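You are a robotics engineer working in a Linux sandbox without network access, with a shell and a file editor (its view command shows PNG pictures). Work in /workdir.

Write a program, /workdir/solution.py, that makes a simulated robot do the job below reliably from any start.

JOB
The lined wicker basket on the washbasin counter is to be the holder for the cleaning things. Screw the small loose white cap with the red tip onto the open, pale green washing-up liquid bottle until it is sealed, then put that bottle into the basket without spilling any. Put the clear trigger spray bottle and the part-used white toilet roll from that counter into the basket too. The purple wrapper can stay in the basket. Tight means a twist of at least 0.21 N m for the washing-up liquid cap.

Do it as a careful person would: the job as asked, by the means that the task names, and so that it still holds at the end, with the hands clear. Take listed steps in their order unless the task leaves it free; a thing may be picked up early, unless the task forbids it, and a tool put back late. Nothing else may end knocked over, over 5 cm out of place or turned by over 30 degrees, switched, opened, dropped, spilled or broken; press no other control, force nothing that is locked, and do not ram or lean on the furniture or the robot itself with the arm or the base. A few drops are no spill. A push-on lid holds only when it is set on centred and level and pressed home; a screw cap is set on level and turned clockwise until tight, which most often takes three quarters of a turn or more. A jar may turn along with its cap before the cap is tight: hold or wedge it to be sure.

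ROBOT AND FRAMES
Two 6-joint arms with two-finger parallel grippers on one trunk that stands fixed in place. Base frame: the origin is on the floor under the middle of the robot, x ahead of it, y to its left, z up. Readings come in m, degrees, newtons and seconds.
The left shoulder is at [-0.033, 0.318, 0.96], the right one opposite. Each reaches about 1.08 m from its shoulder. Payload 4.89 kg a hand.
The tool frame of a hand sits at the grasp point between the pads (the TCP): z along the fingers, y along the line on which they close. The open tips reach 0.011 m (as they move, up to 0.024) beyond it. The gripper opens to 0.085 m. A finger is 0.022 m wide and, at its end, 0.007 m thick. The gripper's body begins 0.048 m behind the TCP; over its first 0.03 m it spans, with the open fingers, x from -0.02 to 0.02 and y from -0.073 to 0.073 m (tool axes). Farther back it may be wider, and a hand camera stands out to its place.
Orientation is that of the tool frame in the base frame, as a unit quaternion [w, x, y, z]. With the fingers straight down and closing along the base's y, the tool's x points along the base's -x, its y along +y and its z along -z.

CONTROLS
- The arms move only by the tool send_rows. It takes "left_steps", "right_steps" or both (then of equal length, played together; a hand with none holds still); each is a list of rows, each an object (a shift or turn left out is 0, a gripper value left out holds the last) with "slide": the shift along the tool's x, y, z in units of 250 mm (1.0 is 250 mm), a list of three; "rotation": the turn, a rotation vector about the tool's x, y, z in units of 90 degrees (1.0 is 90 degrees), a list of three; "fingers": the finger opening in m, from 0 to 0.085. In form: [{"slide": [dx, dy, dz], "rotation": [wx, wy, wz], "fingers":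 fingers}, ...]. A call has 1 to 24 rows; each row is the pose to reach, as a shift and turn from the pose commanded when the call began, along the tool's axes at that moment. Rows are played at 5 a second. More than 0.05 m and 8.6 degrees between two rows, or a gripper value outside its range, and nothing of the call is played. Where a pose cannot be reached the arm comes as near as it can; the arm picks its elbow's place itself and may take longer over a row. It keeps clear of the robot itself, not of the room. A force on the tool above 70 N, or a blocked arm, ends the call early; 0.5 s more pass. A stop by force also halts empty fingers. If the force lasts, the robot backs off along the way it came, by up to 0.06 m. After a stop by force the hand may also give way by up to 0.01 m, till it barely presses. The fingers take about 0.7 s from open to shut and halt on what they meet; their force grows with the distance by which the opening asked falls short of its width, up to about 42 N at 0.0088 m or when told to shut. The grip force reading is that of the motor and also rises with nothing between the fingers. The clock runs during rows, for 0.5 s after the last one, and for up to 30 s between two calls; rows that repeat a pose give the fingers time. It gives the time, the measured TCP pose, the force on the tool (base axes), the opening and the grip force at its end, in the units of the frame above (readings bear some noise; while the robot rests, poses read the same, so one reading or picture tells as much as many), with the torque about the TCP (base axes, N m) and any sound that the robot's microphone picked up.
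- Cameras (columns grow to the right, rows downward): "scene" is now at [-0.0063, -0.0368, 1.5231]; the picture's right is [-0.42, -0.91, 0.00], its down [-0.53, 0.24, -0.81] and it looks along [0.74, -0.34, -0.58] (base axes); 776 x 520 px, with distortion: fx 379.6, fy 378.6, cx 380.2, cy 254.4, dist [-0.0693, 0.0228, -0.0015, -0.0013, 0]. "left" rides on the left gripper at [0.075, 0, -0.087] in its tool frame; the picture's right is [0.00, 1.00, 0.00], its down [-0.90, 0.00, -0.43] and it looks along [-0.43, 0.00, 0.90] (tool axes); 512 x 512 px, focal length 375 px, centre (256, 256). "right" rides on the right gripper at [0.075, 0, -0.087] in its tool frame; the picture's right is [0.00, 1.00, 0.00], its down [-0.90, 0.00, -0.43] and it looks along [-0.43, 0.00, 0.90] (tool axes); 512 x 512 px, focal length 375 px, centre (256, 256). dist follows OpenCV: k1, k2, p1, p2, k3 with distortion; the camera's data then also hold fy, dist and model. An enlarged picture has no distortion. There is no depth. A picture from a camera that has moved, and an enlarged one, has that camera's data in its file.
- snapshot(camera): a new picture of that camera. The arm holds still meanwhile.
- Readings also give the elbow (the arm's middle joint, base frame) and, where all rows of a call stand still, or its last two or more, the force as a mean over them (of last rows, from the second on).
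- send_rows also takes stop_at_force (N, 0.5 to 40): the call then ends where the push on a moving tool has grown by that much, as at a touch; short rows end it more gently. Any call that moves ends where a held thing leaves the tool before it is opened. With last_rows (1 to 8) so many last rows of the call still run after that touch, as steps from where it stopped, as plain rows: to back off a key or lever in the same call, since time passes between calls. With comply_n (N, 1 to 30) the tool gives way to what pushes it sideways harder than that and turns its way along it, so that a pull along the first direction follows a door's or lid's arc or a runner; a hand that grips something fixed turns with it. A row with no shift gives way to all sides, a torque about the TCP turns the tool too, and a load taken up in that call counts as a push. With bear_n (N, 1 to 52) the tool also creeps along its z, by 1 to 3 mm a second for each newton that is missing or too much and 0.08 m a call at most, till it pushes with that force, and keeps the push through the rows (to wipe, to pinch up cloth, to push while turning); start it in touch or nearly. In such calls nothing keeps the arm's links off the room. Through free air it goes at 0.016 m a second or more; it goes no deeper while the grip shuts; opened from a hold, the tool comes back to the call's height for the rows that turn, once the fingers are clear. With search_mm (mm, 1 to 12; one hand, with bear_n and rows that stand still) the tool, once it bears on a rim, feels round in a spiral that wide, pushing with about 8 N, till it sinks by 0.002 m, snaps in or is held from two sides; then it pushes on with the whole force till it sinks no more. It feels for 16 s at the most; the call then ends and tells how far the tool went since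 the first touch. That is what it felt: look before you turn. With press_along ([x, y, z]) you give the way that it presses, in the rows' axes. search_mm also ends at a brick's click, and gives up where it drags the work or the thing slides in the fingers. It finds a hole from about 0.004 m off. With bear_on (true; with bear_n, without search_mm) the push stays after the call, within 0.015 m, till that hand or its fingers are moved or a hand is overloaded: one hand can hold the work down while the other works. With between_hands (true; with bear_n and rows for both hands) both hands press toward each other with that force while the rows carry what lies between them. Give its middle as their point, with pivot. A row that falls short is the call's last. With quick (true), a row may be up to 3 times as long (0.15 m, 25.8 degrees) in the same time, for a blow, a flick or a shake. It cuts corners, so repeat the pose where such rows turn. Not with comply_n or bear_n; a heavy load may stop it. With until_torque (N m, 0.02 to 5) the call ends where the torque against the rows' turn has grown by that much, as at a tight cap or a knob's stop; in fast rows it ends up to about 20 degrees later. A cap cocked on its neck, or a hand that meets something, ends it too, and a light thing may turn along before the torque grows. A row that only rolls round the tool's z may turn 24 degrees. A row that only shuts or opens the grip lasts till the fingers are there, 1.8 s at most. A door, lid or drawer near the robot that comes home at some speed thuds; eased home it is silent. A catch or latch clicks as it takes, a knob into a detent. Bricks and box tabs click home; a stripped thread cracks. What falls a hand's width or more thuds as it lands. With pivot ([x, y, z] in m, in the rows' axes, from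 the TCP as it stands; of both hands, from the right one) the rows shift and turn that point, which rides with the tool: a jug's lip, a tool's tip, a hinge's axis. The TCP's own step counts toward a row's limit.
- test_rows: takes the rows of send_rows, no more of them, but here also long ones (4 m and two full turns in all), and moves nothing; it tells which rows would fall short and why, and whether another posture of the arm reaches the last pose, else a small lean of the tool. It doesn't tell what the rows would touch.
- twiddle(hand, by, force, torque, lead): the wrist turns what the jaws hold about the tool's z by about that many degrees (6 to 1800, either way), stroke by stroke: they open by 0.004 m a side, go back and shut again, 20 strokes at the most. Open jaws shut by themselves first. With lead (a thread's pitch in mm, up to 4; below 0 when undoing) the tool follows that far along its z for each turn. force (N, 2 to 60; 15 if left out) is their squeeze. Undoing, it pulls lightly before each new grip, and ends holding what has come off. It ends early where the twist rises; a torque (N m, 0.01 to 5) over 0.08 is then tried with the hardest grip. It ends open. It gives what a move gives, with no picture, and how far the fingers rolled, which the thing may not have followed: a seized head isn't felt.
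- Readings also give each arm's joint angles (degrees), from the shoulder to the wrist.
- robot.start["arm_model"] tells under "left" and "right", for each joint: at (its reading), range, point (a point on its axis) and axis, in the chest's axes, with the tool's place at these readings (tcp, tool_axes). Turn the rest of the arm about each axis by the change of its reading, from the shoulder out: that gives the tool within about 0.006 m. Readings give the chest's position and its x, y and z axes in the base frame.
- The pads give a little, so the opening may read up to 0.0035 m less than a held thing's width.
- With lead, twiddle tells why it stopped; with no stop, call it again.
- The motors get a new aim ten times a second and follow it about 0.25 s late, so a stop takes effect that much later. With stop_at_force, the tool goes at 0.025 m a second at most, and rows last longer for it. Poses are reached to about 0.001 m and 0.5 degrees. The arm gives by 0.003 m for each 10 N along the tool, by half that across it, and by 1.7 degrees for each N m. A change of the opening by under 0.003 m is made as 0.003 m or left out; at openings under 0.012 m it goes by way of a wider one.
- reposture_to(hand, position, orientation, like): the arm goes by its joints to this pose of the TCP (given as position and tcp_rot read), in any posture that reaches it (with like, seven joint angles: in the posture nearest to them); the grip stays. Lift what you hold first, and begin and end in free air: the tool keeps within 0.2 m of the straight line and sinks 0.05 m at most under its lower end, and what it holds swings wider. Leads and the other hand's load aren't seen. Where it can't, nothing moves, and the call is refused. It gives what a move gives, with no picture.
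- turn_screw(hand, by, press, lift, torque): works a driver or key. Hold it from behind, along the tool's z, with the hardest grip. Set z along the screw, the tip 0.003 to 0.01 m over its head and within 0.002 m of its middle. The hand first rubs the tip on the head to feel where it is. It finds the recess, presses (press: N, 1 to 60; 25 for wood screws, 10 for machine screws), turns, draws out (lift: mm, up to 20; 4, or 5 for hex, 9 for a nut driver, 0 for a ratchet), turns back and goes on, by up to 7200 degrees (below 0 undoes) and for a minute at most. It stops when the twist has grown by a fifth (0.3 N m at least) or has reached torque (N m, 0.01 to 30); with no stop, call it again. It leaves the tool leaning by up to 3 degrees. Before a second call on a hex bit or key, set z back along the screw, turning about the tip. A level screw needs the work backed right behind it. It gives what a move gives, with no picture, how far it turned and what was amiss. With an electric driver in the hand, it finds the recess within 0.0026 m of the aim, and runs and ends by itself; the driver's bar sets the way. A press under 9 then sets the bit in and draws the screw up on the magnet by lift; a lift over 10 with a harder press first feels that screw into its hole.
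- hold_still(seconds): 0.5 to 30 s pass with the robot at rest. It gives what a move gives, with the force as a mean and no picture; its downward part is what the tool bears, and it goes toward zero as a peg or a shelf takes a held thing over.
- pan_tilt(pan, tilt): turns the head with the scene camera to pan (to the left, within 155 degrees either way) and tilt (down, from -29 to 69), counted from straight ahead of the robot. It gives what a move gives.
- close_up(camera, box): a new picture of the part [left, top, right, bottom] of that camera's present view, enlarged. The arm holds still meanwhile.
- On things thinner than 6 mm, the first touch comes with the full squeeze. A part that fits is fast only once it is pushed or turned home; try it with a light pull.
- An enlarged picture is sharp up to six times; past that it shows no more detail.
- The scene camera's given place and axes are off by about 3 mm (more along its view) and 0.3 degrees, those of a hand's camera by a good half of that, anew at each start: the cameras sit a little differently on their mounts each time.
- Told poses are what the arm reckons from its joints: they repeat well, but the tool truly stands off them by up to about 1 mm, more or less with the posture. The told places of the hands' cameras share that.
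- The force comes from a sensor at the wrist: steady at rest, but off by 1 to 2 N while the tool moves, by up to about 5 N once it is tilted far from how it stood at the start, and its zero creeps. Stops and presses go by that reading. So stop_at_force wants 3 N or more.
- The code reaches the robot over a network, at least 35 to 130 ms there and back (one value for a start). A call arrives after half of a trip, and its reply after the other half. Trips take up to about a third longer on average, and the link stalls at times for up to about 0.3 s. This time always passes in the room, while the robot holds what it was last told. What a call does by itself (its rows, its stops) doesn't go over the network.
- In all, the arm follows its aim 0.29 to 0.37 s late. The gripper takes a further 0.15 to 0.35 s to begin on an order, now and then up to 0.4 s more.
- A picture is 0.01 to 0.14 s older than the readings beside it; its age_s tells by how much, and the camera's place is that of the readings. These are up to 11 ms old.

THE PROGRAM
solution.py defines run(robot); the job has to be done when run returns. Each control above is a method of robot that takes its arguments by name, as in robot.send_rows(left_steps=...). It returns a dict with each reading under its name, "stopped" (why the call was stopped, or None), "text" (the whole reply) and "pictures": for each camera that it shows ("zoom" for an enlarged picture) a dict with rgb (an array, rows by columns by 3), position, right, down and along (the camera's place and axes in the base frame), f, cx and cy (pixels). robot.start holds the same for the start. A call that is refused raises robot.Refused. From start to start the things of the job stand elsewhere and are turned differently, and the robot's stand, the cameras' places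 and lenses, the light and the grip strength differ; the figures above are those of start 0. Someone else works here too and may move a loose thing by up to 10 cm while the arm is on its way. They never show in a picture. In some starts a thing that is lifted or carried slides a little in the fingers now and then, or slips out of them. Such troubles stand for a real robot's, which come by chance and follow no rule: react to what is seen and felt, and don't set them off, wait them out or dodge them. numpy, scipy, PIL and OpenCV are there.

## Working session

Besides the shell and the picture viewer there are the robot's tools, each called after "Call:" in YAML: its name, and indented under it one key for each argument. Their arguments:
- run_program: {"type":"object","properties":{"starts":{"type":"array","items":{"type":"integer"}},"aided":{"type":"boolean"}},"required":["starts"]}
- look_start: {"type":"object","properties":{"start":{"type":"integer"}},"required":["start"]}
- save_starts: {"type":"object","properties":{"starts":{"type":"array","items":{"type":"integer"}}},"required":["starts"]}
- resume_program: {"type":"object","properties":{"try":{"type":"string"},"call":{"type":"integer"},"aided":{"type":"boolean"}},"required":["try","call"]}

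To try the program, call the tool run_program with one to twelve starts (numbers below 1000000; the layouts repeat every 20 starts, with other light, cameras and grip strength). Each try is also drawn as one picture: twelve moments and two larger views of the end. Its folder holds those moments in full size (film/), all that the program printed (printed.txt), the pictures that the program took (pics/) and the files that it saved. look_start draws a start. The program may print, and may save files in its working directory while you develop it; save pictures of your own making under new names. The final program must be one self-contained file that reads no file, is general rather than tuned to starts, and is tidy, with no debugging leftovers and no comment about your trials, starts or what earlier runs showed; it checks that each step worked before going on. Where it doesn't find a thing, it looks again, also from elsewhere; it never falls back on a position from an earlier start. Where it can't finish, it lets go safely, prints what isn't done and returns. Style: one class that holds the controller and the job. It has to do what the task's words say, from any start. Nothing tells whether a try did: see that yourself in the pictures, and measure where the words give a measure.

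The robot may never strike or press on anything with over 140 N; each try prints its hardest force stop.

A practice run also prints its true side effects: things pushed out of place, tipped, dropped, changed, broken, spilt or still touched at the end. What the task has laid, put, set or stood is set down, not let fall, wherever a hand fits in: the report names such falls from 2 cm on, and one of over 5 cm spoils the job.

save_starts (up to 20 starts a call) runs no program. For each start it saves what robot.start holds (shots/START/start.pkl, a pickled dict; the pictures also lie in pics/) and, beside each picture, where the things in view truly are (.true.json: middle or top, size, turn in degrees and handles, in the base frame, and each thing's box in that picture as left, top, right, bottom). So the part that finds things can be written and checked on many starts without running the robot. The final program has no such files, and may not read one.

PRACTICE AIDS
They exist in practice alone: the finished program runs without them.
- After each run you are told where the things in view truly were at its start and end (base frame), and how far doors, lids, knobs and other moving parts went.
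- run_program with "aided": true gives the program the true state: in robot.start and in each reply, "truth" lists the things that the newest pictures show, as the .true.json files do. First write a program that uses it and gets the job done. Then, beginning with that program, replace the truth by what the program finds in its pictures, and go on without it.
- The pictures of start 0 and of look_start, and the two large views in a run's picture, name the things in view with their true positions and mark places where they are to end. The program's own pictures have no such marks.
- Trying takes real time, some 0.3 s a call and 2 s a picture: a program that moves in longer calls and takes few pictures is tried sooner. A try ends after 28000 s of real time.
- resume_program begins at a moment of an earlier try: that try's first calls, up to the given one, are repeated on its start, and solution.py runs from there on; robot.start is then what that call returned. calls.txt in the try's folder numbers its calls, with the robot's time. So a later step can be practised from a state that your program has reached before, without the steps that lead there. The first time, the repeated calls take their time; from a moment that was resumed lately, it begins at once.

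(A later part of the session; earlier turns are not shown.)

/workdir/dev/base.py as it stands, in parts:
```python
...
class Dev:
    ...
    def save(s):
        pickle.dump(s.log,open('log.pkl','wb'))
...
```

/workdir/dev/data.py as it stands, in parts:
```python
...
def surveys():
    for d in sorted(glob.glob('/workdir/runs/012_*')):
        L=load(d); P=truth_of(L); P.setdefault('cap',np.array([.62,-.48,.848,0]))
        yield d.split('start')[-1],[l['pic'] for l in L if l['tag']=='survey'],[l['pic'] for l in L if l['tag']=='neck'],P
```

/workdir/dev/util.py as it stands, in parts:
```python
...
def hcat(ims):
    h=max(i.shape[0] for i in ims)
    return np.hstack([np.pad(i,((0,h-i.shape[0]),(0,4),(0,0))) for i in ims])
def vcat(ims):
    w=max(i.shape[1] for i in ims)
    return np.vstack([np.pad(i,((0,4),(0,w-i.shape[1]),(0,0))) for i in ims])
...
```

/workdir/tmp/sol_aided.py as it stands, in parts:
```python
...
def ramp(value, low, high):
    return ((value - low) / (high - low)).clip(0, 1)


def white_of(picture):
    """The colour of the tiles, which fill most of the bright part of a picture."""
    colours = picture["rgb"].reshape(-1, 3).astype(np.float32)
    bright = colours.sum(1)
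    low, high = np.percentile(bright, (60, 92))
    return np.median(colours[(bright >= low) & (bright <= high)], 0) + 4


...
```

```bash
cd /workdir && cat dev/data.py dev/evalfind.py dev/util.py dev/fake.py dev/build.sh; cat tmp/cal.py; ls runs/012_start104 runs/012_start104/pics
```

```text
import sys,glob,pickle,numpy as np,cv2
sys.path.insert(0,'/workdir/dev'); sys.path.insert(0,'/workdir/tmp')
from util import *
KEYS=dict(bottle='liquid bottle',spray='glass cleaner',roll='part-used',basket='wicker',cap='liquid cap')
def truth_of(entries):
    P={}
    for l in entries:
        for t in l['truth'] or []:
            for k,v in KEYS.items():
                if v in t['name'] and 'foot_top_z' in t: P[k]=np.array([*t['centre'][:2],t['foot_top_z'][0],t['yaw']],float)
    return P
def surveys():
    for d in sorted(glob.glob('/workdir/runs/012_*')):
        L=load(d); P=truth_of(L); P.setdefault('cap',np.array([.62,-.48,.848,0]))
        yield d.split('start')[-1],[l['pic'] for l in L if l['tag']=='survey'],[l['pic'] for l in L if l['tag']=='neck'],P
import sys,time; sys.path.insert(0,'/workdir/dev')
from data import *
import sol_aided as S
np.set_printoptions(precision=1,suppress=True,linewidth=200)
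def hidden(pic,w=.085):
    y=np.array(pic['right']); a=np.array(pic['along']); d=np.array(pic['down']); t=np.radians(25.46)
    z=a*np.cos(t)-d*np.sin(t); x=np.cross(y,z); R=np.column_stack([x,y,z]); p=pic['position']-R@S.CAMERA
    b=S.hand_balls(w); return np.column_stack([b[:,:3]@R.T+p,b[:,3]])
def views_of(V): return [S.make_view(p,S.white_of(p),hidden(p)) for p in V]
GRID=np.array([(x,y,.848) for x in np.arange(.585,.89,.006) for y in np.arange(-.56,-.1,.006)])
def draw(v,shape,place,im,col):
    pts,_,_=S.contour(v,shape,place)
    for u in S.project(v,pts+place[:3]): cv2.circle(im,(int(u[0]*2),int(u[1]*2)),1,col,-1)
if __name__=='__main__':
    names=sys.argv[1:] or ['cap','roll','bottle','spray','basket']
    for s,V,N,P in surveys():
        W=views_of(V); o='%7s'%s; t=time.time()
        for k in names:
            m,p=S.find(W,k,GRID); e=(p-P[k]); per=S.SEARCH[k][0]
            o+=' | %s %5.1f %5.1f %4.0f m%.2f c%.2f'%(k[:3],e[0]*1e3,e[1]*1e3,S.wrap(e[3],per),m,S.colour_match(W,k,p[3],p[None,:3])[0])
        print(o,'%.0fs'%(time.time()-t),flush=True)
import numpy as np, cv2, pickle, json, glob
def proj(pic,P):
    d=np.asarray(P,float)-pic['position']; z=d@np.asarray(pic['along'])
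    x=(d@np.asarray(pic['right']))/z; y=(d@np.asarray(pic['down']))/z
    if 'dist' in pic:
        k1,k2,p1,p2,k3=pic['dist']; r=x*x+y*y; g=1+k1*r+k2*r*r+k3*r**3
        x,y=x*g+2*p1*x*y+p2*(r+2*x*x),y*g+p1*(r+2*y*y)+2*p2*x*y
    return np.stack([pic['cx']+pic['f']*x,pic['cy']+pic.get('fy',pic['f'])*y],-1)
def rect(pic,o,u,v,ur,vr,res=0.0005,grid=0.01):
    a=np.arange(ur[0],ur[1],res); b=np.arange(vr[1],vr[0],-res)
    P=np.asarray(o)+a[None,:,None]*np.asarray(u)+b[:,None,None]*np.asarray(v)
    m=(proj(pic,P)-0.5).astype(np.float32)
    im=cv2.remap(pic['rgb'],m[...,0],m[...,1],cv2.INTER_CUBIC)
    if grid:
        ov=im.copy()
        for g in np.arange(np.ceil(ur[0]/grid),ur[1]/grid):
            x=int(round((g*grid-ur[0])/res)); cv2.line(ov,(x,0),(x,im.shape[0]),(0,0,255) if g%5==0 else (0,200,255),1)
        for g in np.arange(np.ceil(vr[0]/grid),vr[1]/grid):
            y=int(round((vr[1]-g*grid)/res)); cv2.line(ov,(0,y),(im.shape[1],y),(0,0,255) if g%5==0 else (0,200,255),1)
        im=cv2.addWeighted(im,0.7,ov,0.3,0)
        for g in np.arange(np.ceil(vr[0]/grid),vr[1]/grid):
            if g%2==0: cv2.putText(im,'%d'%round(g*grid*1000),(0,int(round((vr[1]-g*grid)/res))+4),0,0.4,(255,0,0),1)
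        for g in np.arange(np.ceil(ur[0]/grid),ur[1]/grid):
            if g%5==0: cv2.putText(im,'%d'%round(g*grid*1000),(int(round((g*grid-ur[0])/res))-10,10),0,0.4,(255,0,0),1)
    return im
def side(pic,c,ur,vr,res=0.0005,yaw=None,z0=0.848,grid=0.01):
    o=np.array([c[0],c[1],z0])
    if yaw is None:
        d=o-pic['position']; yaw=np.degrees(np.arctan2(d[1],d[0]))-90
    u=np.array([np.cos(np.radians(yaw)),np.sin(np.radians(yaw)),0])
    return rect(pic,o,u,[0,0,1],ur,vr,res,grid)
def hcat(ims):
    h=max(i.shape[0] for i in ims)
    return np.hstack([np.pad(i,((0,h-i.shape[0]),(0,4),(0,0))) for i in ims])
def vcat(ims):
    w=max(i.shape[1] for i in ims)
    return np.vstack([np.pad(i,((0,4),(0,w-i.shape[1]),(0,0))) for i in ims])
def save(n,im): cv2.imwrite(n,im[...,::-1] if im.ndim==3 else im)
def load(d): return pickle.load(open(d+'/log.pkl','rb'))
"""kinematic stand-in for the robot, to try the planning offline"""
import sys,time,numpy as np
sys.path.insert(0,'/workdir/dev'); sys.path.insert(0,'/workdir/tmp')
import sol_aided as S
from layouts import layout
np.set_printoptions(precision=3,suppress=True,linewidth=160)
class J(S.CleaningThings):
    def __init__(s,places):
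        class R: start={'right_grip_width':.085,'right_grasp_force':0,'right_ft_force':0}
        super().__init__(R); s.places=places; s.p=np.array([0.55,-0.36,1.28,0,17.]); s.minroom=1; s.log=[]
    def pose(s,hand='right'): return s.p.copy()
    def move(s,g,step=0,hand='right'):
        if hand=='right': s.p=np.array(g,float)
    def play(s,poses,**k): s.p=np.array(poses[-1])
    def feel(s,g,f,step=0):
        s.p=np.array(g,float)
        if s.held and s.held[0]=='cap': s.p[2]+=.005; return True
        if s.held: s.p[2]+=.003 if f==3 else .006*(s.held[0]!='roll'); return True
        return False
    def grip(s,o):
        s.state['right_grip_width']=o; return o
    def take(s,name,grasp):
        hold=s.shape(name)
        s.grip(S.HOLDS[hold][4]); s.travel(S.backed(grasp,S.STAND_OFF)); s.p=grasp.copy(); s.grip(S.HOLDS[hold][3]); s.held=name,grasp.copy()
        s.log.append('%s h%d l%d r%.0f'%(hold,grasp[3],grasp[4],1000*s.grasp_room(name,grasp[None],s.obstacles(name))[0]))
    def let_go(s):
        n=s.held[0]; super().let_go(); s.log[-1]+=' > h%d r%.0f'%(s.p[3],1000*s.clearance(s.p,s.balls(),s.obstacles(n))[0])
        if n not in s.stowed and not s.sealed: s.log[-1]+=' at %s'%s.places[n][:2]
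    def survey(s): s.travel(np.array([0.55,-0.36,1.28,0,17.]))
    def screw(s,a,b):
        s.log.append('arc %d..%d'%(a,b)); s.sealed=True; s.grip(.04); s.p=S.backed(s.p,.05)
def places_of(n):
    T=layout(n); P={k:np.array([*t['centre'][:2],S.COUNTER,t['yaw']],float) for k,t in T.items() if k!='trigger'}
    P['basket'][3]=S.wrap(P['basket'][3],180); P['cap']=np.array([.62,-.48,S.COUNTER,0]); return P
def trial(P,tag):
    j=J(P); t=time.time(); out=[]
    S.print=lambda *a,**k: out.append(' '.join(map(str,a))) if 'Trouble' in str(a[0]) else None
    j.run(); print(tag,'%.0fs'%(time.time()-t),len(j.stowed),' | '.join(j.log),set(out) or '',flush=True)
if __name__=='__main__':
    for n in map(int,sys.argv[1:]): trial(places_of(n),n)
#!/bin/sh
# build.sh aided|real [out]
cd /workdir
D=src/d_see.py; [ "$1" = aided ] && D=src/d_aided.py
cat src/a_head.py src/a2_vision.py src/b_motion.py src/c_plan.py $D src/e_job.py > ${2:-solution.py}
import sys; sys.path.insert(0,'/workdir/dev')
from evalfind import *
from scipy.optimize import minimize
t=np.radians(25.46); AX=np.array([[0,1,0.],[-np.cos(t),0,-np.sin(t)],[-np.sin(t),0,np.cos(t)]])
def segs(p):
    yi,yo,zt,xf,xn,zb=p
    L=[((-xf,yi,-.024),(-xf,yi,.003)),((-.007,yi,zt),(.008,yi,zt)),((xn,yi+.0015,zt),(xn,yo-.001,zt)),((xn,yo,-.002),(xn,yo,zt-.002)),((-xf,yi+.0005,zb),(-xf,yi+.003,zb))]
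    return [(np.array(a)*(1,s,1),np.array(b)*(1,s,1)) for a,b in L for s in (1,-1)]
def score(v,p,off):
    cam=dict(v,position=S.CAMERA+off@AX,right=AX[0],down=AX[1],along=AX[2]); tot=0
    P=np.array([np.linspace(a,b,6) for a,b in segs(p)]); u=S.project(cam,P); run=u[:,-1]-u[:,0]; n=run[:,::-1]*(1,-1)/np.linalg.norm(run,axis=1)[:,None]
    e=cv2.remap(v['edges'],u-.5,None,cv2.INTER_CUBIC)
    a=np.sqrt((e[...,0]*n[:,0,None]**2+2*e[...,1]*n.prod(1)[:,None]+e[...,2]*n[:,1,None]**2).clip(0))
    return a.mean()
D=[]
for s,V,N,P in surveys():
    D.append((s,[S.make_view(p,S.white_of(p),np.zeros((0,4))) for p in V],P))
p=np.array([.0425,.0495,.008,.011,.011,-.0265]); offs=np.zeros((len(D),3))
import itertools
for it in range(3):
    for i,(s,W,P) in enumerate(D):
        f=lambda o:-score(W[3],p,o/1000)
        o=min(itertools.product(np.arange(-3,3.1,.75),np.arange(-3,3.1,.75),np.arange(-4,4.1,1.33)),key=lambda o:f(np.array(o))) if it==0 else offs[i]*1000
        offs[i]=minimize(f,np.array(o)+.01,method='Nelder-Mead',options=dict(xatol=.01,initial_simplex=np.vstack([o,o+.3*np.eye(3)]))).x/1000
    g=lambda q:-sum(score(W[3],q/1000,o) for (s,W,P),o in zip(D,offs))
    p=minimize(g,p*1000,method='Nelder-Mead',options=dict(xatol=.01,initial_simplex=np.vstack([p*1000,p*1000+.4*np.eye(6)]))).x/1000
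    print(np.round(p*1000,2).tolist(),np.round(offs.mean(0)*1000,2).tolist(),np.round(offs.std(0)*1000,2).tolist())
np.set_printoptions(precision=2)
for (s,W,P),o in zip(D,offs):
    # offset that the known things ask for
    def h(q):
        Vs=[dict(v,position=v['position']+q/1000@np.array([v['right'],v['down'],v['along']])) for v in W]
        return -sum(S.edge_match(Vs,k,P[k][3],P[k][None,:3])[0] for k in ('cap','roll','spray'))
    q=minimize(h,o*1000,method='Nelder-Mead',options=dict(xatol=.02,initial_simplex=np.vstack([o*1000,o*1000+np.eye(3)]))).x
    print(s,o*1000,q,q-o*1000,'%.3f'%score(W[3],p,o))
runs/012_start104:
calls.txt
film
film.png
log.pkl
pics
printed.txt
solution.py

runs/012_start104/pics:
000_left.json
000_left.png
000_right.json
000_right.png
000_scene.json
000_scene.png
003_right.json
003_right.png
005_right.json
005_right.png
008_right.json
008_right.png
009_zoom.json
009_zoom.png
011_right.json
011_right.png
012_zoom.json
012_zoom.png
015_right.json
015_right.png
016_zoom.json
016_zoom.png
```

```bash
cd /workdir && cat dev/base.py; cat dev/layouts.py | head -40; cat runs/019_start0/printed.txt; ls shots shots/0 shots/0/pics
```

```text
import numpy as np, pickle, json, time
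from scipy.spatial.transform import Rotation as Rot

def unit(v):
    v=np.asarray(v,float); return v/np.linalg.norm(v)
def frame(z,x):
    z=unit(z); x=unit(np.asarray(x,float)-z*np.dot(x,z)); return np.column_stack([x,np.cross(z,x),z])
def tool(yaw,lean,roll=0):
    """lean from straight down toward heading yaw; camera on the near/under side at roll 0"""
    R0=np.array([[-1.,0,0],[0,1,0],[0,0,-1]])
    return Rot.from_euler('z',yaw,degrees=True).as_matrix()@Rot.from_euler('y',-lean,degrees=True).as_matrix()@R0@Rot.from_euler('z',roll,degrees=True).as_matrix()
class Dev:
    def __init__(s,robot):
        s.r=robot; s.last=robot.start; s.n=0; s.log=[]
    def pose(s,h):
        q=s.last[h+'_tcp_rot']
        return np.array(s.last[h+'_position']),Rot.from_quat([q[1],q[2],q[3],q[0]]).as_matrix()
    def call(s,name,show=False,**k):
        r=getattr(s.r,name)(**k)
        if 'right_position' in r: s.last=r
        if show: print(name,{a:b for a,b in k.items() if 'steps' not in a},'\n',r['text'],list(r.get('pictures',{})))
        elif r.get('stopped'): print(name,'STOPPED',r['stopped'])
        return r
    def move(s,h,p,R=None,f=None,step=0.04,ang=8,show=False,**k):
        p=np.asarray(p,float)
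        while True:
            p0,R0=s.pose(h)
            if R is None: R=R0
            d=R0.T@(p-p0); w=Rot.from_matrix(R0.T@R).as_rotvec(degrees=True)
            n=int(max(1,np.ceil(np.linalg.norm(d)/step),np.ceil(np.linalg.norm(w)/ang)))
            rows=[dict(slide=list(d*i/n/0.25),rotation=list(w*i/n/90)) for i in range(1,min(n,24)+1)]
            if f is not None:
                for r in rows: r['fingers']=f
            r=s.call('send_rows',show=show,**{h+'_steps':rows},**k)
            if n<=24 or r.get('stopped'): 
                e=np.linalg.norm(s.pose(h)[0]-p)
                if e>0.004: print('  short by',round(e,4),'at',p)
                return r
    def grip(s,h,f,n=1,show=False):
        return s.call('send_rows',show=show,**{h+'_steps':[dict(fingers=f)]*n})
    def snap(s,c,box=None,tag=''):
        r=s.call('snapshot',camera=c) if box is None else s.call('close_up',camera=c,box=box)
        pic=r['pictures'][c if box is None else 'zoom']
        s.log.append(dict(tag=tag,cam=c,pic=pic,truth=r.get('truth'),left=s.pose('left'),right=s.pose('right')))
        return pic
    def save(s):
        pickle.dump(s.log,open('log.pkl','wb'))
    def look(s,h,target,dist,yaw,pitch,roll=0,**k):
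        """camera looks at target from dist, along heading yaw, pitch below the horizontal"""
        a=np.array([np.cos(np.radians(pitch))*np.cos(np.radians(yaw)),np.cos(np.radians(pitch))*np.sin(np.radians(yaw)),-np.sin(np.radians(pitch))])
        lean=90-pitch+(-25.46 if roll==0 else 25.46)
        R=tool(yaw,lean,roll)
        p=np.asarray(target)-a*dist-R@np.array([0.075,0,-0.087])
        return s.move(h,p,R,**k)
def proj(pic,P):
    d=np.asarray(P,float)-pic['position']; z=d@pic['along']
    return np.stack([pic['cx']+pic['f']*(d@pic['right'])/z,pic['cy']+pic.get('fy',pic['f'])*(d@pic['down'])/z],-1)
def box_at(pic,P,half):
    u=proj(pic,P); r=half*pic['f']/((np.asarray(P)-pic['position'])@pic['along'])
    h,w=pic['rgb'].shape[:2]; r=min(r,h/2-1); u=np.clip(u,r,[w-r,h-r])
    return [int(u[0]-r),int(u[1]-r),int(u[0]+r),int(u[1]+r)]
def truth(T,k):
    return [t for t in T if k in t['name']][0]
def st(d,tag,h='right'):
    r=d.last; p,R=d.pose(h)
    print(tag,'t',r['time'],'p',p,'yaw %.1f'%np.degrees(np.arctan2(-R[1,0],-R[0,0])),'F',r[h+'_ft_force'],'M',r[h+'_moment'],'w',r[h+'_grip_width'],r[h+'_grasp_force'],'|',r['stopped'],'|',[l for l in r['text'].split('\n') if not l.startswith(('left_','right_','time','chest','head','right joints','left joints'))])
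def tr(d,keys,cam='scene'):
    d.snap(cam); T=d.log[-1]['truth']
    for t in T:
        if any(k in t['name'] for k in keys): print('    ',{a:b for a,b in t.items() if a not in('size','box')})
import json,glob,pickle,numpy as np
KEYS=dict(bottle='washing-up liquid bottle',spray='glass cleaner spray',roll='part-used toilet roll',basket='lined wicker basket',trigger='red spray trigger')
def layout(s):
    T={}
    for f in glob.glob(f'/workdir/shots/{s}/pics/*.true.json'):
        for t in json.load(open(f))['things']: T[t['name']]=t
    return {k:T.get(v) for k,v in KEYS.items()}
if __name__=='__main__':
    for s in range(20):
        T=layout(s)
        o=''
        for k,t in T.items():
            o+=' | '+('%.3f %.3f %4.0f'%(t['centre'][0],t['centre'][1],t.get('yaw',0)) if t else ' '*17)
        print('%2d'%s,o)
survey {'bottle': [0.817, -0.377, 0.848, -130.0], 'spray': [0.769, -0.48, 0.848, 5.0], 'roll': [0.667, -0.372, 0.848, -179.0], 'basket': [0.707, -0.226, 0.848, 0.0], 'cap': [0.62, -0.48, 0.848, 0.0]}
  arc (np.int64(50), np.int64(-40))
  taps 2 [-0.0007  0.0013 -0.0095]
  stroke 90 [  0.8163  -0.3747   1.0548 -39.5157   0.0691] [0.08, 0.24, 0.03] 0.0 41.5
  stroke 179 [  0.816   -0.3748   1.0545 -39.8774   0.245 ] [0.0, -0.04, 0.02] -0.01 41.8
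  stroke 269 [  0.8173  -0.3766   1.0538 -39.7709   0.7638] [-0.29, -0.17, 0.04] -0.02 41.2
   twist 0.12 30 [ 0.8175 -0.378   1.0537 41.8335  0.6675] [-0.3, -3.0, 31.2]
   twist 0.14 30 [ 0.8165 -0.378   1.0535 37.4474  0.723 ] [-2.7, -2.3, 29.6]
   twist 0.2 30 [ 0.8164 -0.378   1.0535 33.9344  0.7668] [-2.2, -2.3, 30.4]
   twist 0.23 30 [ 0.8162 -0.3775  1.0535 29.9045  0.8562] [-3.2, -1.8, 29.6]
   twist 0.2 30 [ 0.8169 -0.3762  1.0533 26.1246  1.0047] [-4.3, 0.5, 30.9]
   twist 0.21 30 [ 0.8174 -0.3761  1.0534 22.1456  1.125 ] [0.9, 1.9, 29.1]
   twist 0.3 38 [ 0.8174 -0.3762  1.053  17.9457  1.1673] [-1.4, 1.0, 36.1]
  stroke 301 [ 0.8174 -0.3762  1.053  17.9457  1.1673] [0.13, -0.16, 0.28] -0.02 42.0
survey {'bottle': [0.818, -0.376, 0.848, -163.0], 'spray': [0.769, -0.48, 0.848, 5.0], 'roll': [0.667, -0.372, 0.848, -179.0], 'basket': [0.707, -0.226, 0.848, 0.0]}
  grasp bottle [ 0.81209754 -0.376       1.05271688  0.         20.        ]
  took 0.0248 41.8 [-1.0, -0.9, -0.4]
  lifted 0.0248 42.0 [-0.5, 0.0, -3.7]
  goal 0.0166 [  0.74937016  -0.18519205   1.0643     -26.81467688  20.28135686]
  down [ 0.00022984 -0.00010795  0.001       0.01306093  0.09700755] [-0.9, -1.2, -0.8] 0.0248
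survey {'bottle': [0.755, -0.185, 0.859, 170.0], 'spray': [0.769, -0.48, 0.848, 5.0], 'roll': [0.667, -0.372, 0.848, -179.0], 'basket': [0.707, -0.226, 0.848, 0.0]}
  grasp spray [ 0.76890587 -0.48000824  1.10724953  5.         20.        ]
  took 0.0259 41.8 [-1.1, -0.3, -0.6]
  lifted 0.0259 41.6 [-0.7, -0.8, -3.9]
  goal 0.0143 [ 0.74054338 -0.26056162  1.1184      7.80742408 19.95146922]
  down [ 7.56623967e-04 -2.38382277e-04  1.10000000e-03  7.25315637e-02
  2.41222796e-01] [-0.3, -0.3, -2.1] 0.0259
survey {'bottle': [0.755, -0.185, 0.859, 170.0], 'spray': [0.744, -0.264, 0.859, 8.0], 'roll': [0.667, -0.372, 0.848, -179.0], 'basket': [0.707, -0.226, 0.848, 0.0]}
  grasp roll [ 0.66604175 -0.37365973  0.94986898 60.         10.        ]
  took 0.064 3.6 [-0.3, 0.2, 1.4]
  lifted 0.064 3.4 [-0.2, 0.4, -1.5]
  goal 0.0059 [ 0.65629072 -0.22580411  0.969      -1.11907942 10.23464625]
  down [-1.90722790e-04  3.04113761e-04  9.00000000e-04  3.41611640e-01
  3.18260760e-01] [-1.4, 0.2, -0.7] 0.064
survey {'bottle': [0.755, -0.185, 0.859, 170.0], 'spray': [0.744, -0.264, 0.859, 8.0], 'roll': [0.657, -0.225, 0.861, 122.0], 'basket': [0.707, -0.226, 0.848, 0.0]}
shots:
0
1
10
1005
104
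1054
11
12
13
14
15
16
17
18
19
2
20
2026
271838
3
3047
31417
4
40068
41
5
50089
5175
6
600010
62
7
700031
8
812
83
9
9296
933
999999

shots/0:
pics
start.pkl

shots/0/pics:
000_left.json
000_left.png
000_left.true.json
000_right.json
000_right.png
000_right.true.json
000_scene.json
000_scene.png
000_scene.true.json
```

```bash
cd /workdir && cat runs/012_start104/solution.py | tail -40; python3 - <<'E'
import sys; sys.path.insert(0,'dev')
from data import *
ims=[]
for s,V,N,P in list(surveys())[:3]:
    ims.append(hcat([v['rgb'] for v in V[:5]]))
    print(s,[ (v['position'].round(2).tolist(), np.round(v['along'],2).tolist()) for v in V])
save('tmp/a.png',cv2.resize(vcat(ims),None,fx=.75,fy=.75,interpolation=cv2.INTER_AREA))
E
```

```text
        r=s.call('snapshot',camera=c) if box is None else s.call('close_up',camera=c,box=box)
        pic=r['pictures'][c if box is None else 'zoom']
        s.log.append(dict(tag=tag,cam=c,pic=pic,truth=r.get('truth'),left=s.pose('left'),right=s.pose('right')))
        return pic
    def save(s):
        pickle.dump(s.log,open('log.pkl','wb'))
    def look(s,h,target,dist,yaw,pitch,roll=0,**k):
        """camera looks at target from dist, along heading yaw, pitch below the horizontal"""
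        a=np.array([np.cos(np.radians(pitch))*np.cos(np.radians(yaw)),np.cos(np.radians(pitch))*np.sin(np.radians(yaw)),-np.sin(np.radians(pitch))])
        lean=90-pitch+(-25.46 if roll==0 else 25.46)
        R=tool(yaw,lean,roll)
        p=np.asarray(target)-a*dist-R@np.array([0.075,0,-0.087])
        return s.move(h,p,R,**k)
def proj(pic,P):
    d=np.asarray(P,float)-pic['position']; z=d@pic['along']
    return np.stack([pic['cx']+pic['f']*(d@pic['right'])/z,pic['cy']+pic.get('fy',pic['f'])*(d@pic['down'])/z],-1)
def box_at(pic,P,half):
    u=proj(pic,P); r=half*pic['f']/((np.asarray(P)-pic['position'])@pic['along'])
    h,w=pic['rgb'].shape[:2]; r=min(r,h/2-1); u=np.clip(u,r,[w-r,h-r])
    return [int(u[0]-r),int(u[1]-r),int(u[0]+r),int(u[1]+r)]
def truth(T,k):
    return [t for t in T if k in t['name']][0]
def st(d,tag,h='right'):
    r=d.last; p,R=d.pose(h)
    print(tag,'t',r['time'],'p',p,'yaw %.1f'%np.degrees(np.arctan2(-R[1,0],-R[0,0])),'F',r[h+'_ft_force'],'M',r[h+'_moment'],'w',r[h+'_grip_width'],r[h+'_grasp_force'],'|',r['stopped'],'|',[l for l in r['text'].split('\n') if not l.startswith(('left_','right_','time','chest','head','right joints','left joints'))])
def tr(d,keys,cam='scene'):
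    d.snap(cam); T=d.log[-1]['truth']
    for t in T:
        if any(k in t['name'] for k in keys): print('    ',{a:b for a,b in t.items() if a not in('size','box')})
def cam(d,c,yaw,pitch):
    R=tool(yaw,90-pitch-25.46)
    d.move('right',np.array(c)-R@np.array([0.075,0,-0.087]),R)
def run(robot):
    d=Dev(robot); T=robot.start['truth']
    b=np.array(truth(T,'liquid bottle')['centre'])
    d.move('left',[0.30,0.05,1.15],tool(0,0))
    for i,(c,yaw,pitch) in enumerate((((0.45,-0.33,1.33),0,48),((0.62,-0.31,1.36),0,64),((0.50,-0.25,1.20),-22,26),((0.44,-0.41,1.15),0,22),((0.49,-0.56,1.17),27,22))):
        cam(d,c,yaw,pitch); p=d.snap('right',tag='survey')
        if i>1: d.snap('right',box_at(p,[b[0],b[1],1.015],0.055),tag='neck')
    d.save()
104 [([0.45, -0.33, 1.33], [0.67, -0.0, -0.75]), ([0.62, -0.31, 1.36], [0.44, 0.0, -0.9]), ([0.5, -0.25, 1.2], [0.83, -0.34, -0.44]), ([0.44, -0.41, 1.15], [0.93, 0.0, -0.37]), ([0.49, -0.56, 1.17], [0.82, 0.42, -0.38])]
1054 [([0.45, -0.33, 1.33], [0.67, 0.0, -0.74]), ([0.62, -0.31, 1.36], [0.44, -0.0, -0.9]), ([0.5, -0.25, 1.2], [0.83, -0.34, -0.43]), ([0.44, -0.41, 1.15], [0.93, -0.0, -0.37]), ([0.49, -0.56, 1.17], [0.82, 0.42, -0.38])]
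20 [([0.45, -0.33, 1.33], [0.67, -0.0, -0.74]), ([0.62, -0.31, 1.36], [0.44, 0.0, -0.9]), ([0.5, -0.25, 1.2], [0.83, -0.34, -0.43]), ([0.44, -0.41, 1.15], [0.93, 0.0, -0.37]), ([0.49, -0.56, 1.17], [0.82, 0.42, -0.38])]
```

View /workdir/tmp/a.png

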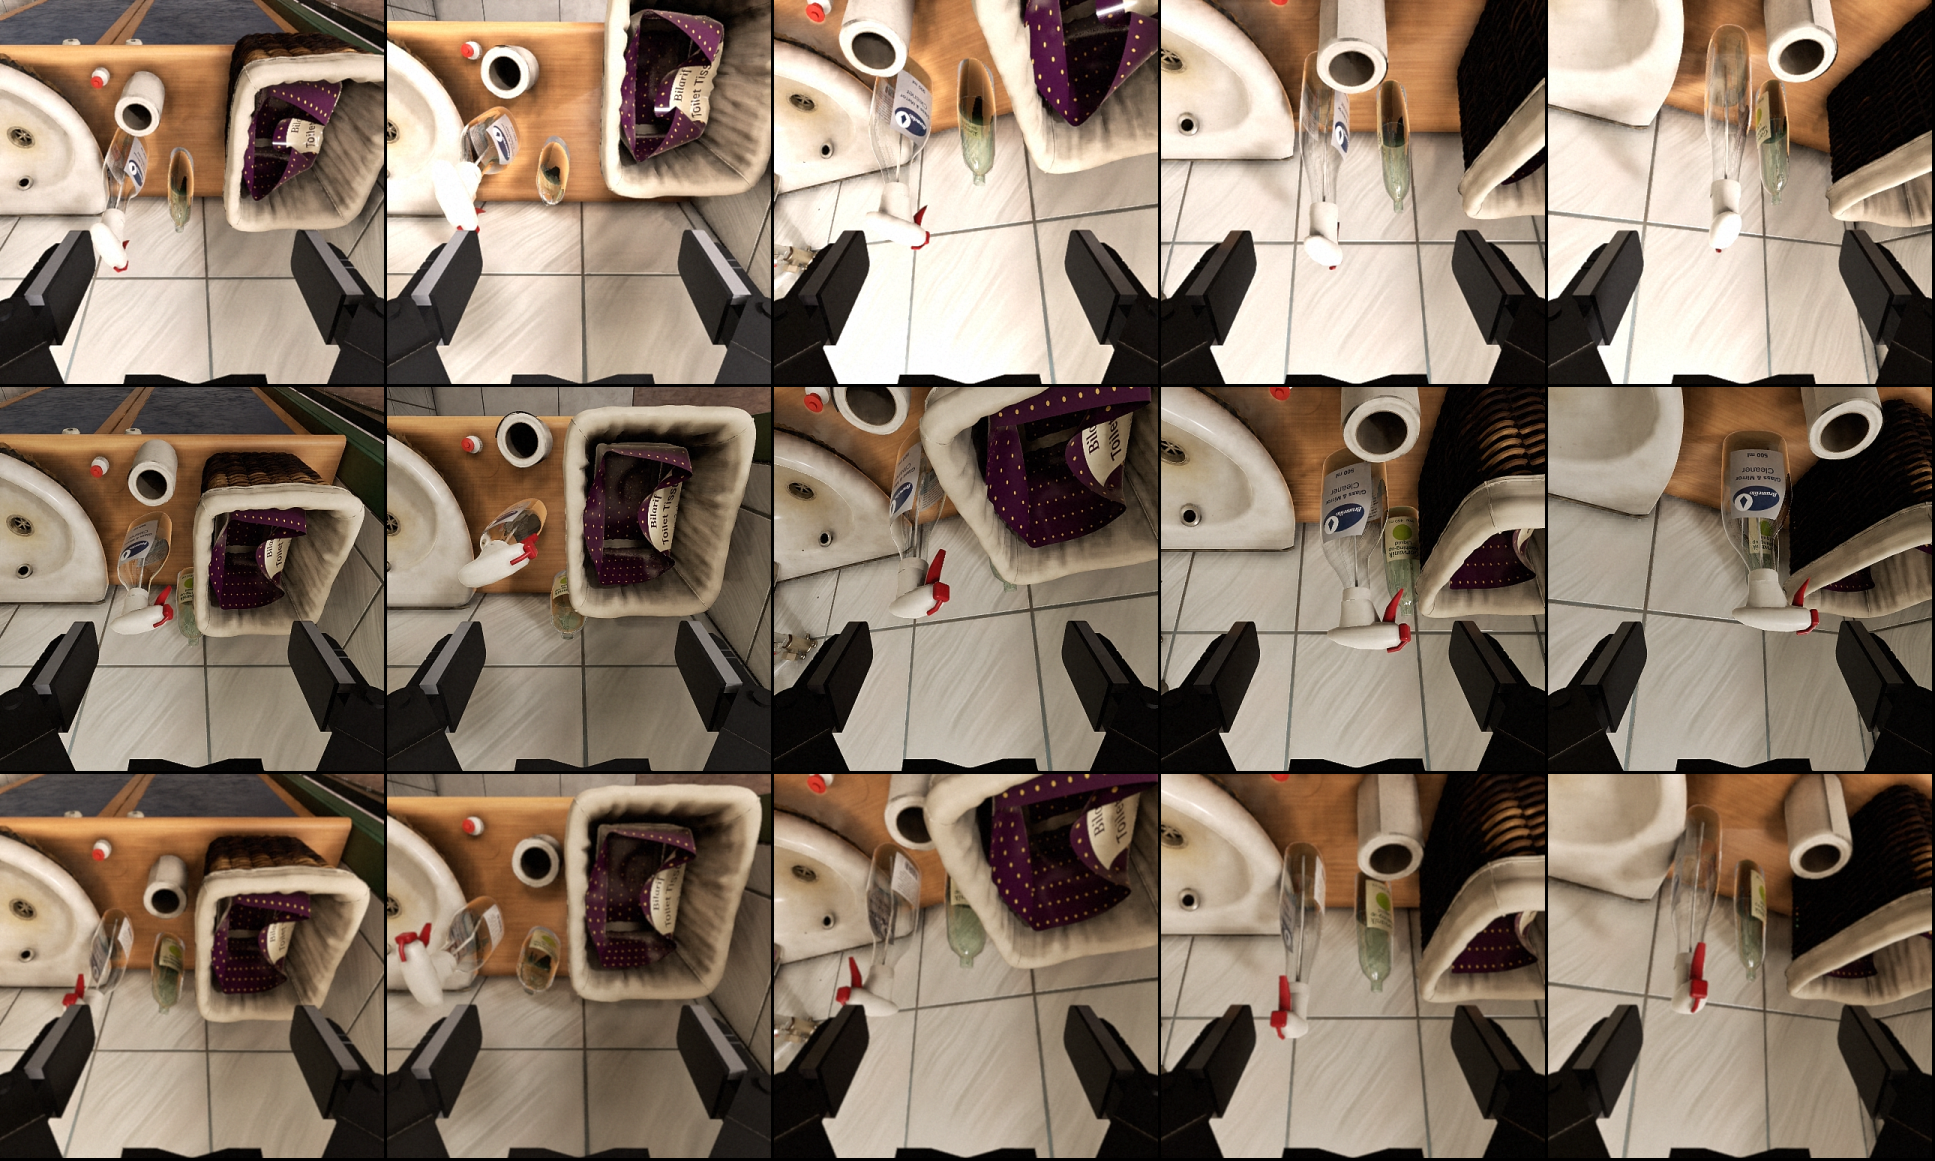

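```bash
cd /workdir && dev/build.sh aided tmp/sol_aided.py && cat > tmp/g.py <<'E'
import sys; sys.path.insert(0,'/workdir/dev')
from evalfind import *
rows=[]
for s,V,N,P in surveys():
    print(s,[S.white_of(p).round().astype(int).tolist() for p in V], [np.median(p['rgb'][400:430,10:40].reshape(-1,3),0).astype(int).tolist() for p in V[:5:2]])
    ims=[]
    w=np.median([S.white_of(p) for p in V],0)
    for p in (V[0],V[3]):
        c=cv2.GaussianBlur((p['rgb']+np.float32(4))/w,None,2); r,g,b=np.log(c).transpose(2,0,1)
        x=S.ramp(g-.65*r-.35*b,.02,.07)*S.ramp(g,-1.4,-.9)
        ims.append(np.dstack([x*255,x*255,c[...,1].clip(0,1)*160]).astype(np.uint8)[:380])
    rows.append(hcat(ims))
save('tmp/a.png',cv2.resize(vcat([hcat(rows[i:i+3]) for i in range(0,12,3)]),None,fx=.6,fy=.6,interpolation=cv2.INTER_AREA))
E
python3 tmp/g.py
```

```text
104 [[230, 209, 190], [235, 210, 189], [258, 250, 234], [252, 236, 223], [254, 238, 225]] [[28, 25, 24], [17, 14, 10], [26, 22, 19]]
1054 [[180, 162, 141], [160, 145, 124], [184, 173, 156], [189, 178, 162], [177, 167, 152]] [[18, 15, 13], [6, 5, 4], [11, 9, 6]]
20 [[194, 169, 140], [163, 142, 117], [189, 173, 153], [190, 174, 155], [189, 173, 154]] [[19, 15, 12], [8, 5, 4], [15, 11, 7]]
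2026 [[181, 158, 132], [166, 144, 118], [196, 180, 158], [177, 164, 145], [192, 177, 156]] [[17, 13, 10], [8, 5, 4], [14, 10, 5]]
3047 [[203, 183, 156], [174, 155, 129], [197, 185, 164], [197, 186, 167], [180, 169, 150]] [[19, 16, 13], [7, 5, 4], [11, 8, 5]]
31417 [[183, 169, 146], [175, 160, 136], [199, 191, 173], [192, 184, 168], [183, 176, 159]] [[15, 14, 11], [8, 6, 5], [13, 11, 7]]
41 [[203, 180, 159], [170, 151, 132], [194, 181, 166], [195, 182, 168], [176, 164, 151]] [[21, 18, 17], [8, 6, 4], [12, 9, 6]]
50089 [[194, 179, 161], [168, 156, 140], [198, 191, 180], [203, 197, 187], [189, 183, 173]] [[17, 16, 15], [8, 6, 5], [14, 11, 8]]
62 [[229, 211, 184], [216, 197, 167], [235, 224, 205], [256, 245, 225], [238, 226, 207]] [[30, 24, 20], [14, 9, 6], [26, 19, 14]]
700031 [[174, 163, 146], [143, 134, 119], [172, 173, 163], [180, 181, 173], [161, 162, 154]] [[16, 16, 15], [5, 4, 4], [10, 9, 7]]
83 [[163, 154, 144], [159, 147, 134], [160, 158, 154], [183, 182, 178], [181, 179, 174]] [[14, 13, 14], [5, 4, 4], [12, 11, 9]]
999999 [[192, 166, 136], [158, 137, 111], [191, 173, 149], [190, 173, 150], [181, 164, 142]] [[19, 15, 12], [8, 5, 4], [13, 9, 5]]
```

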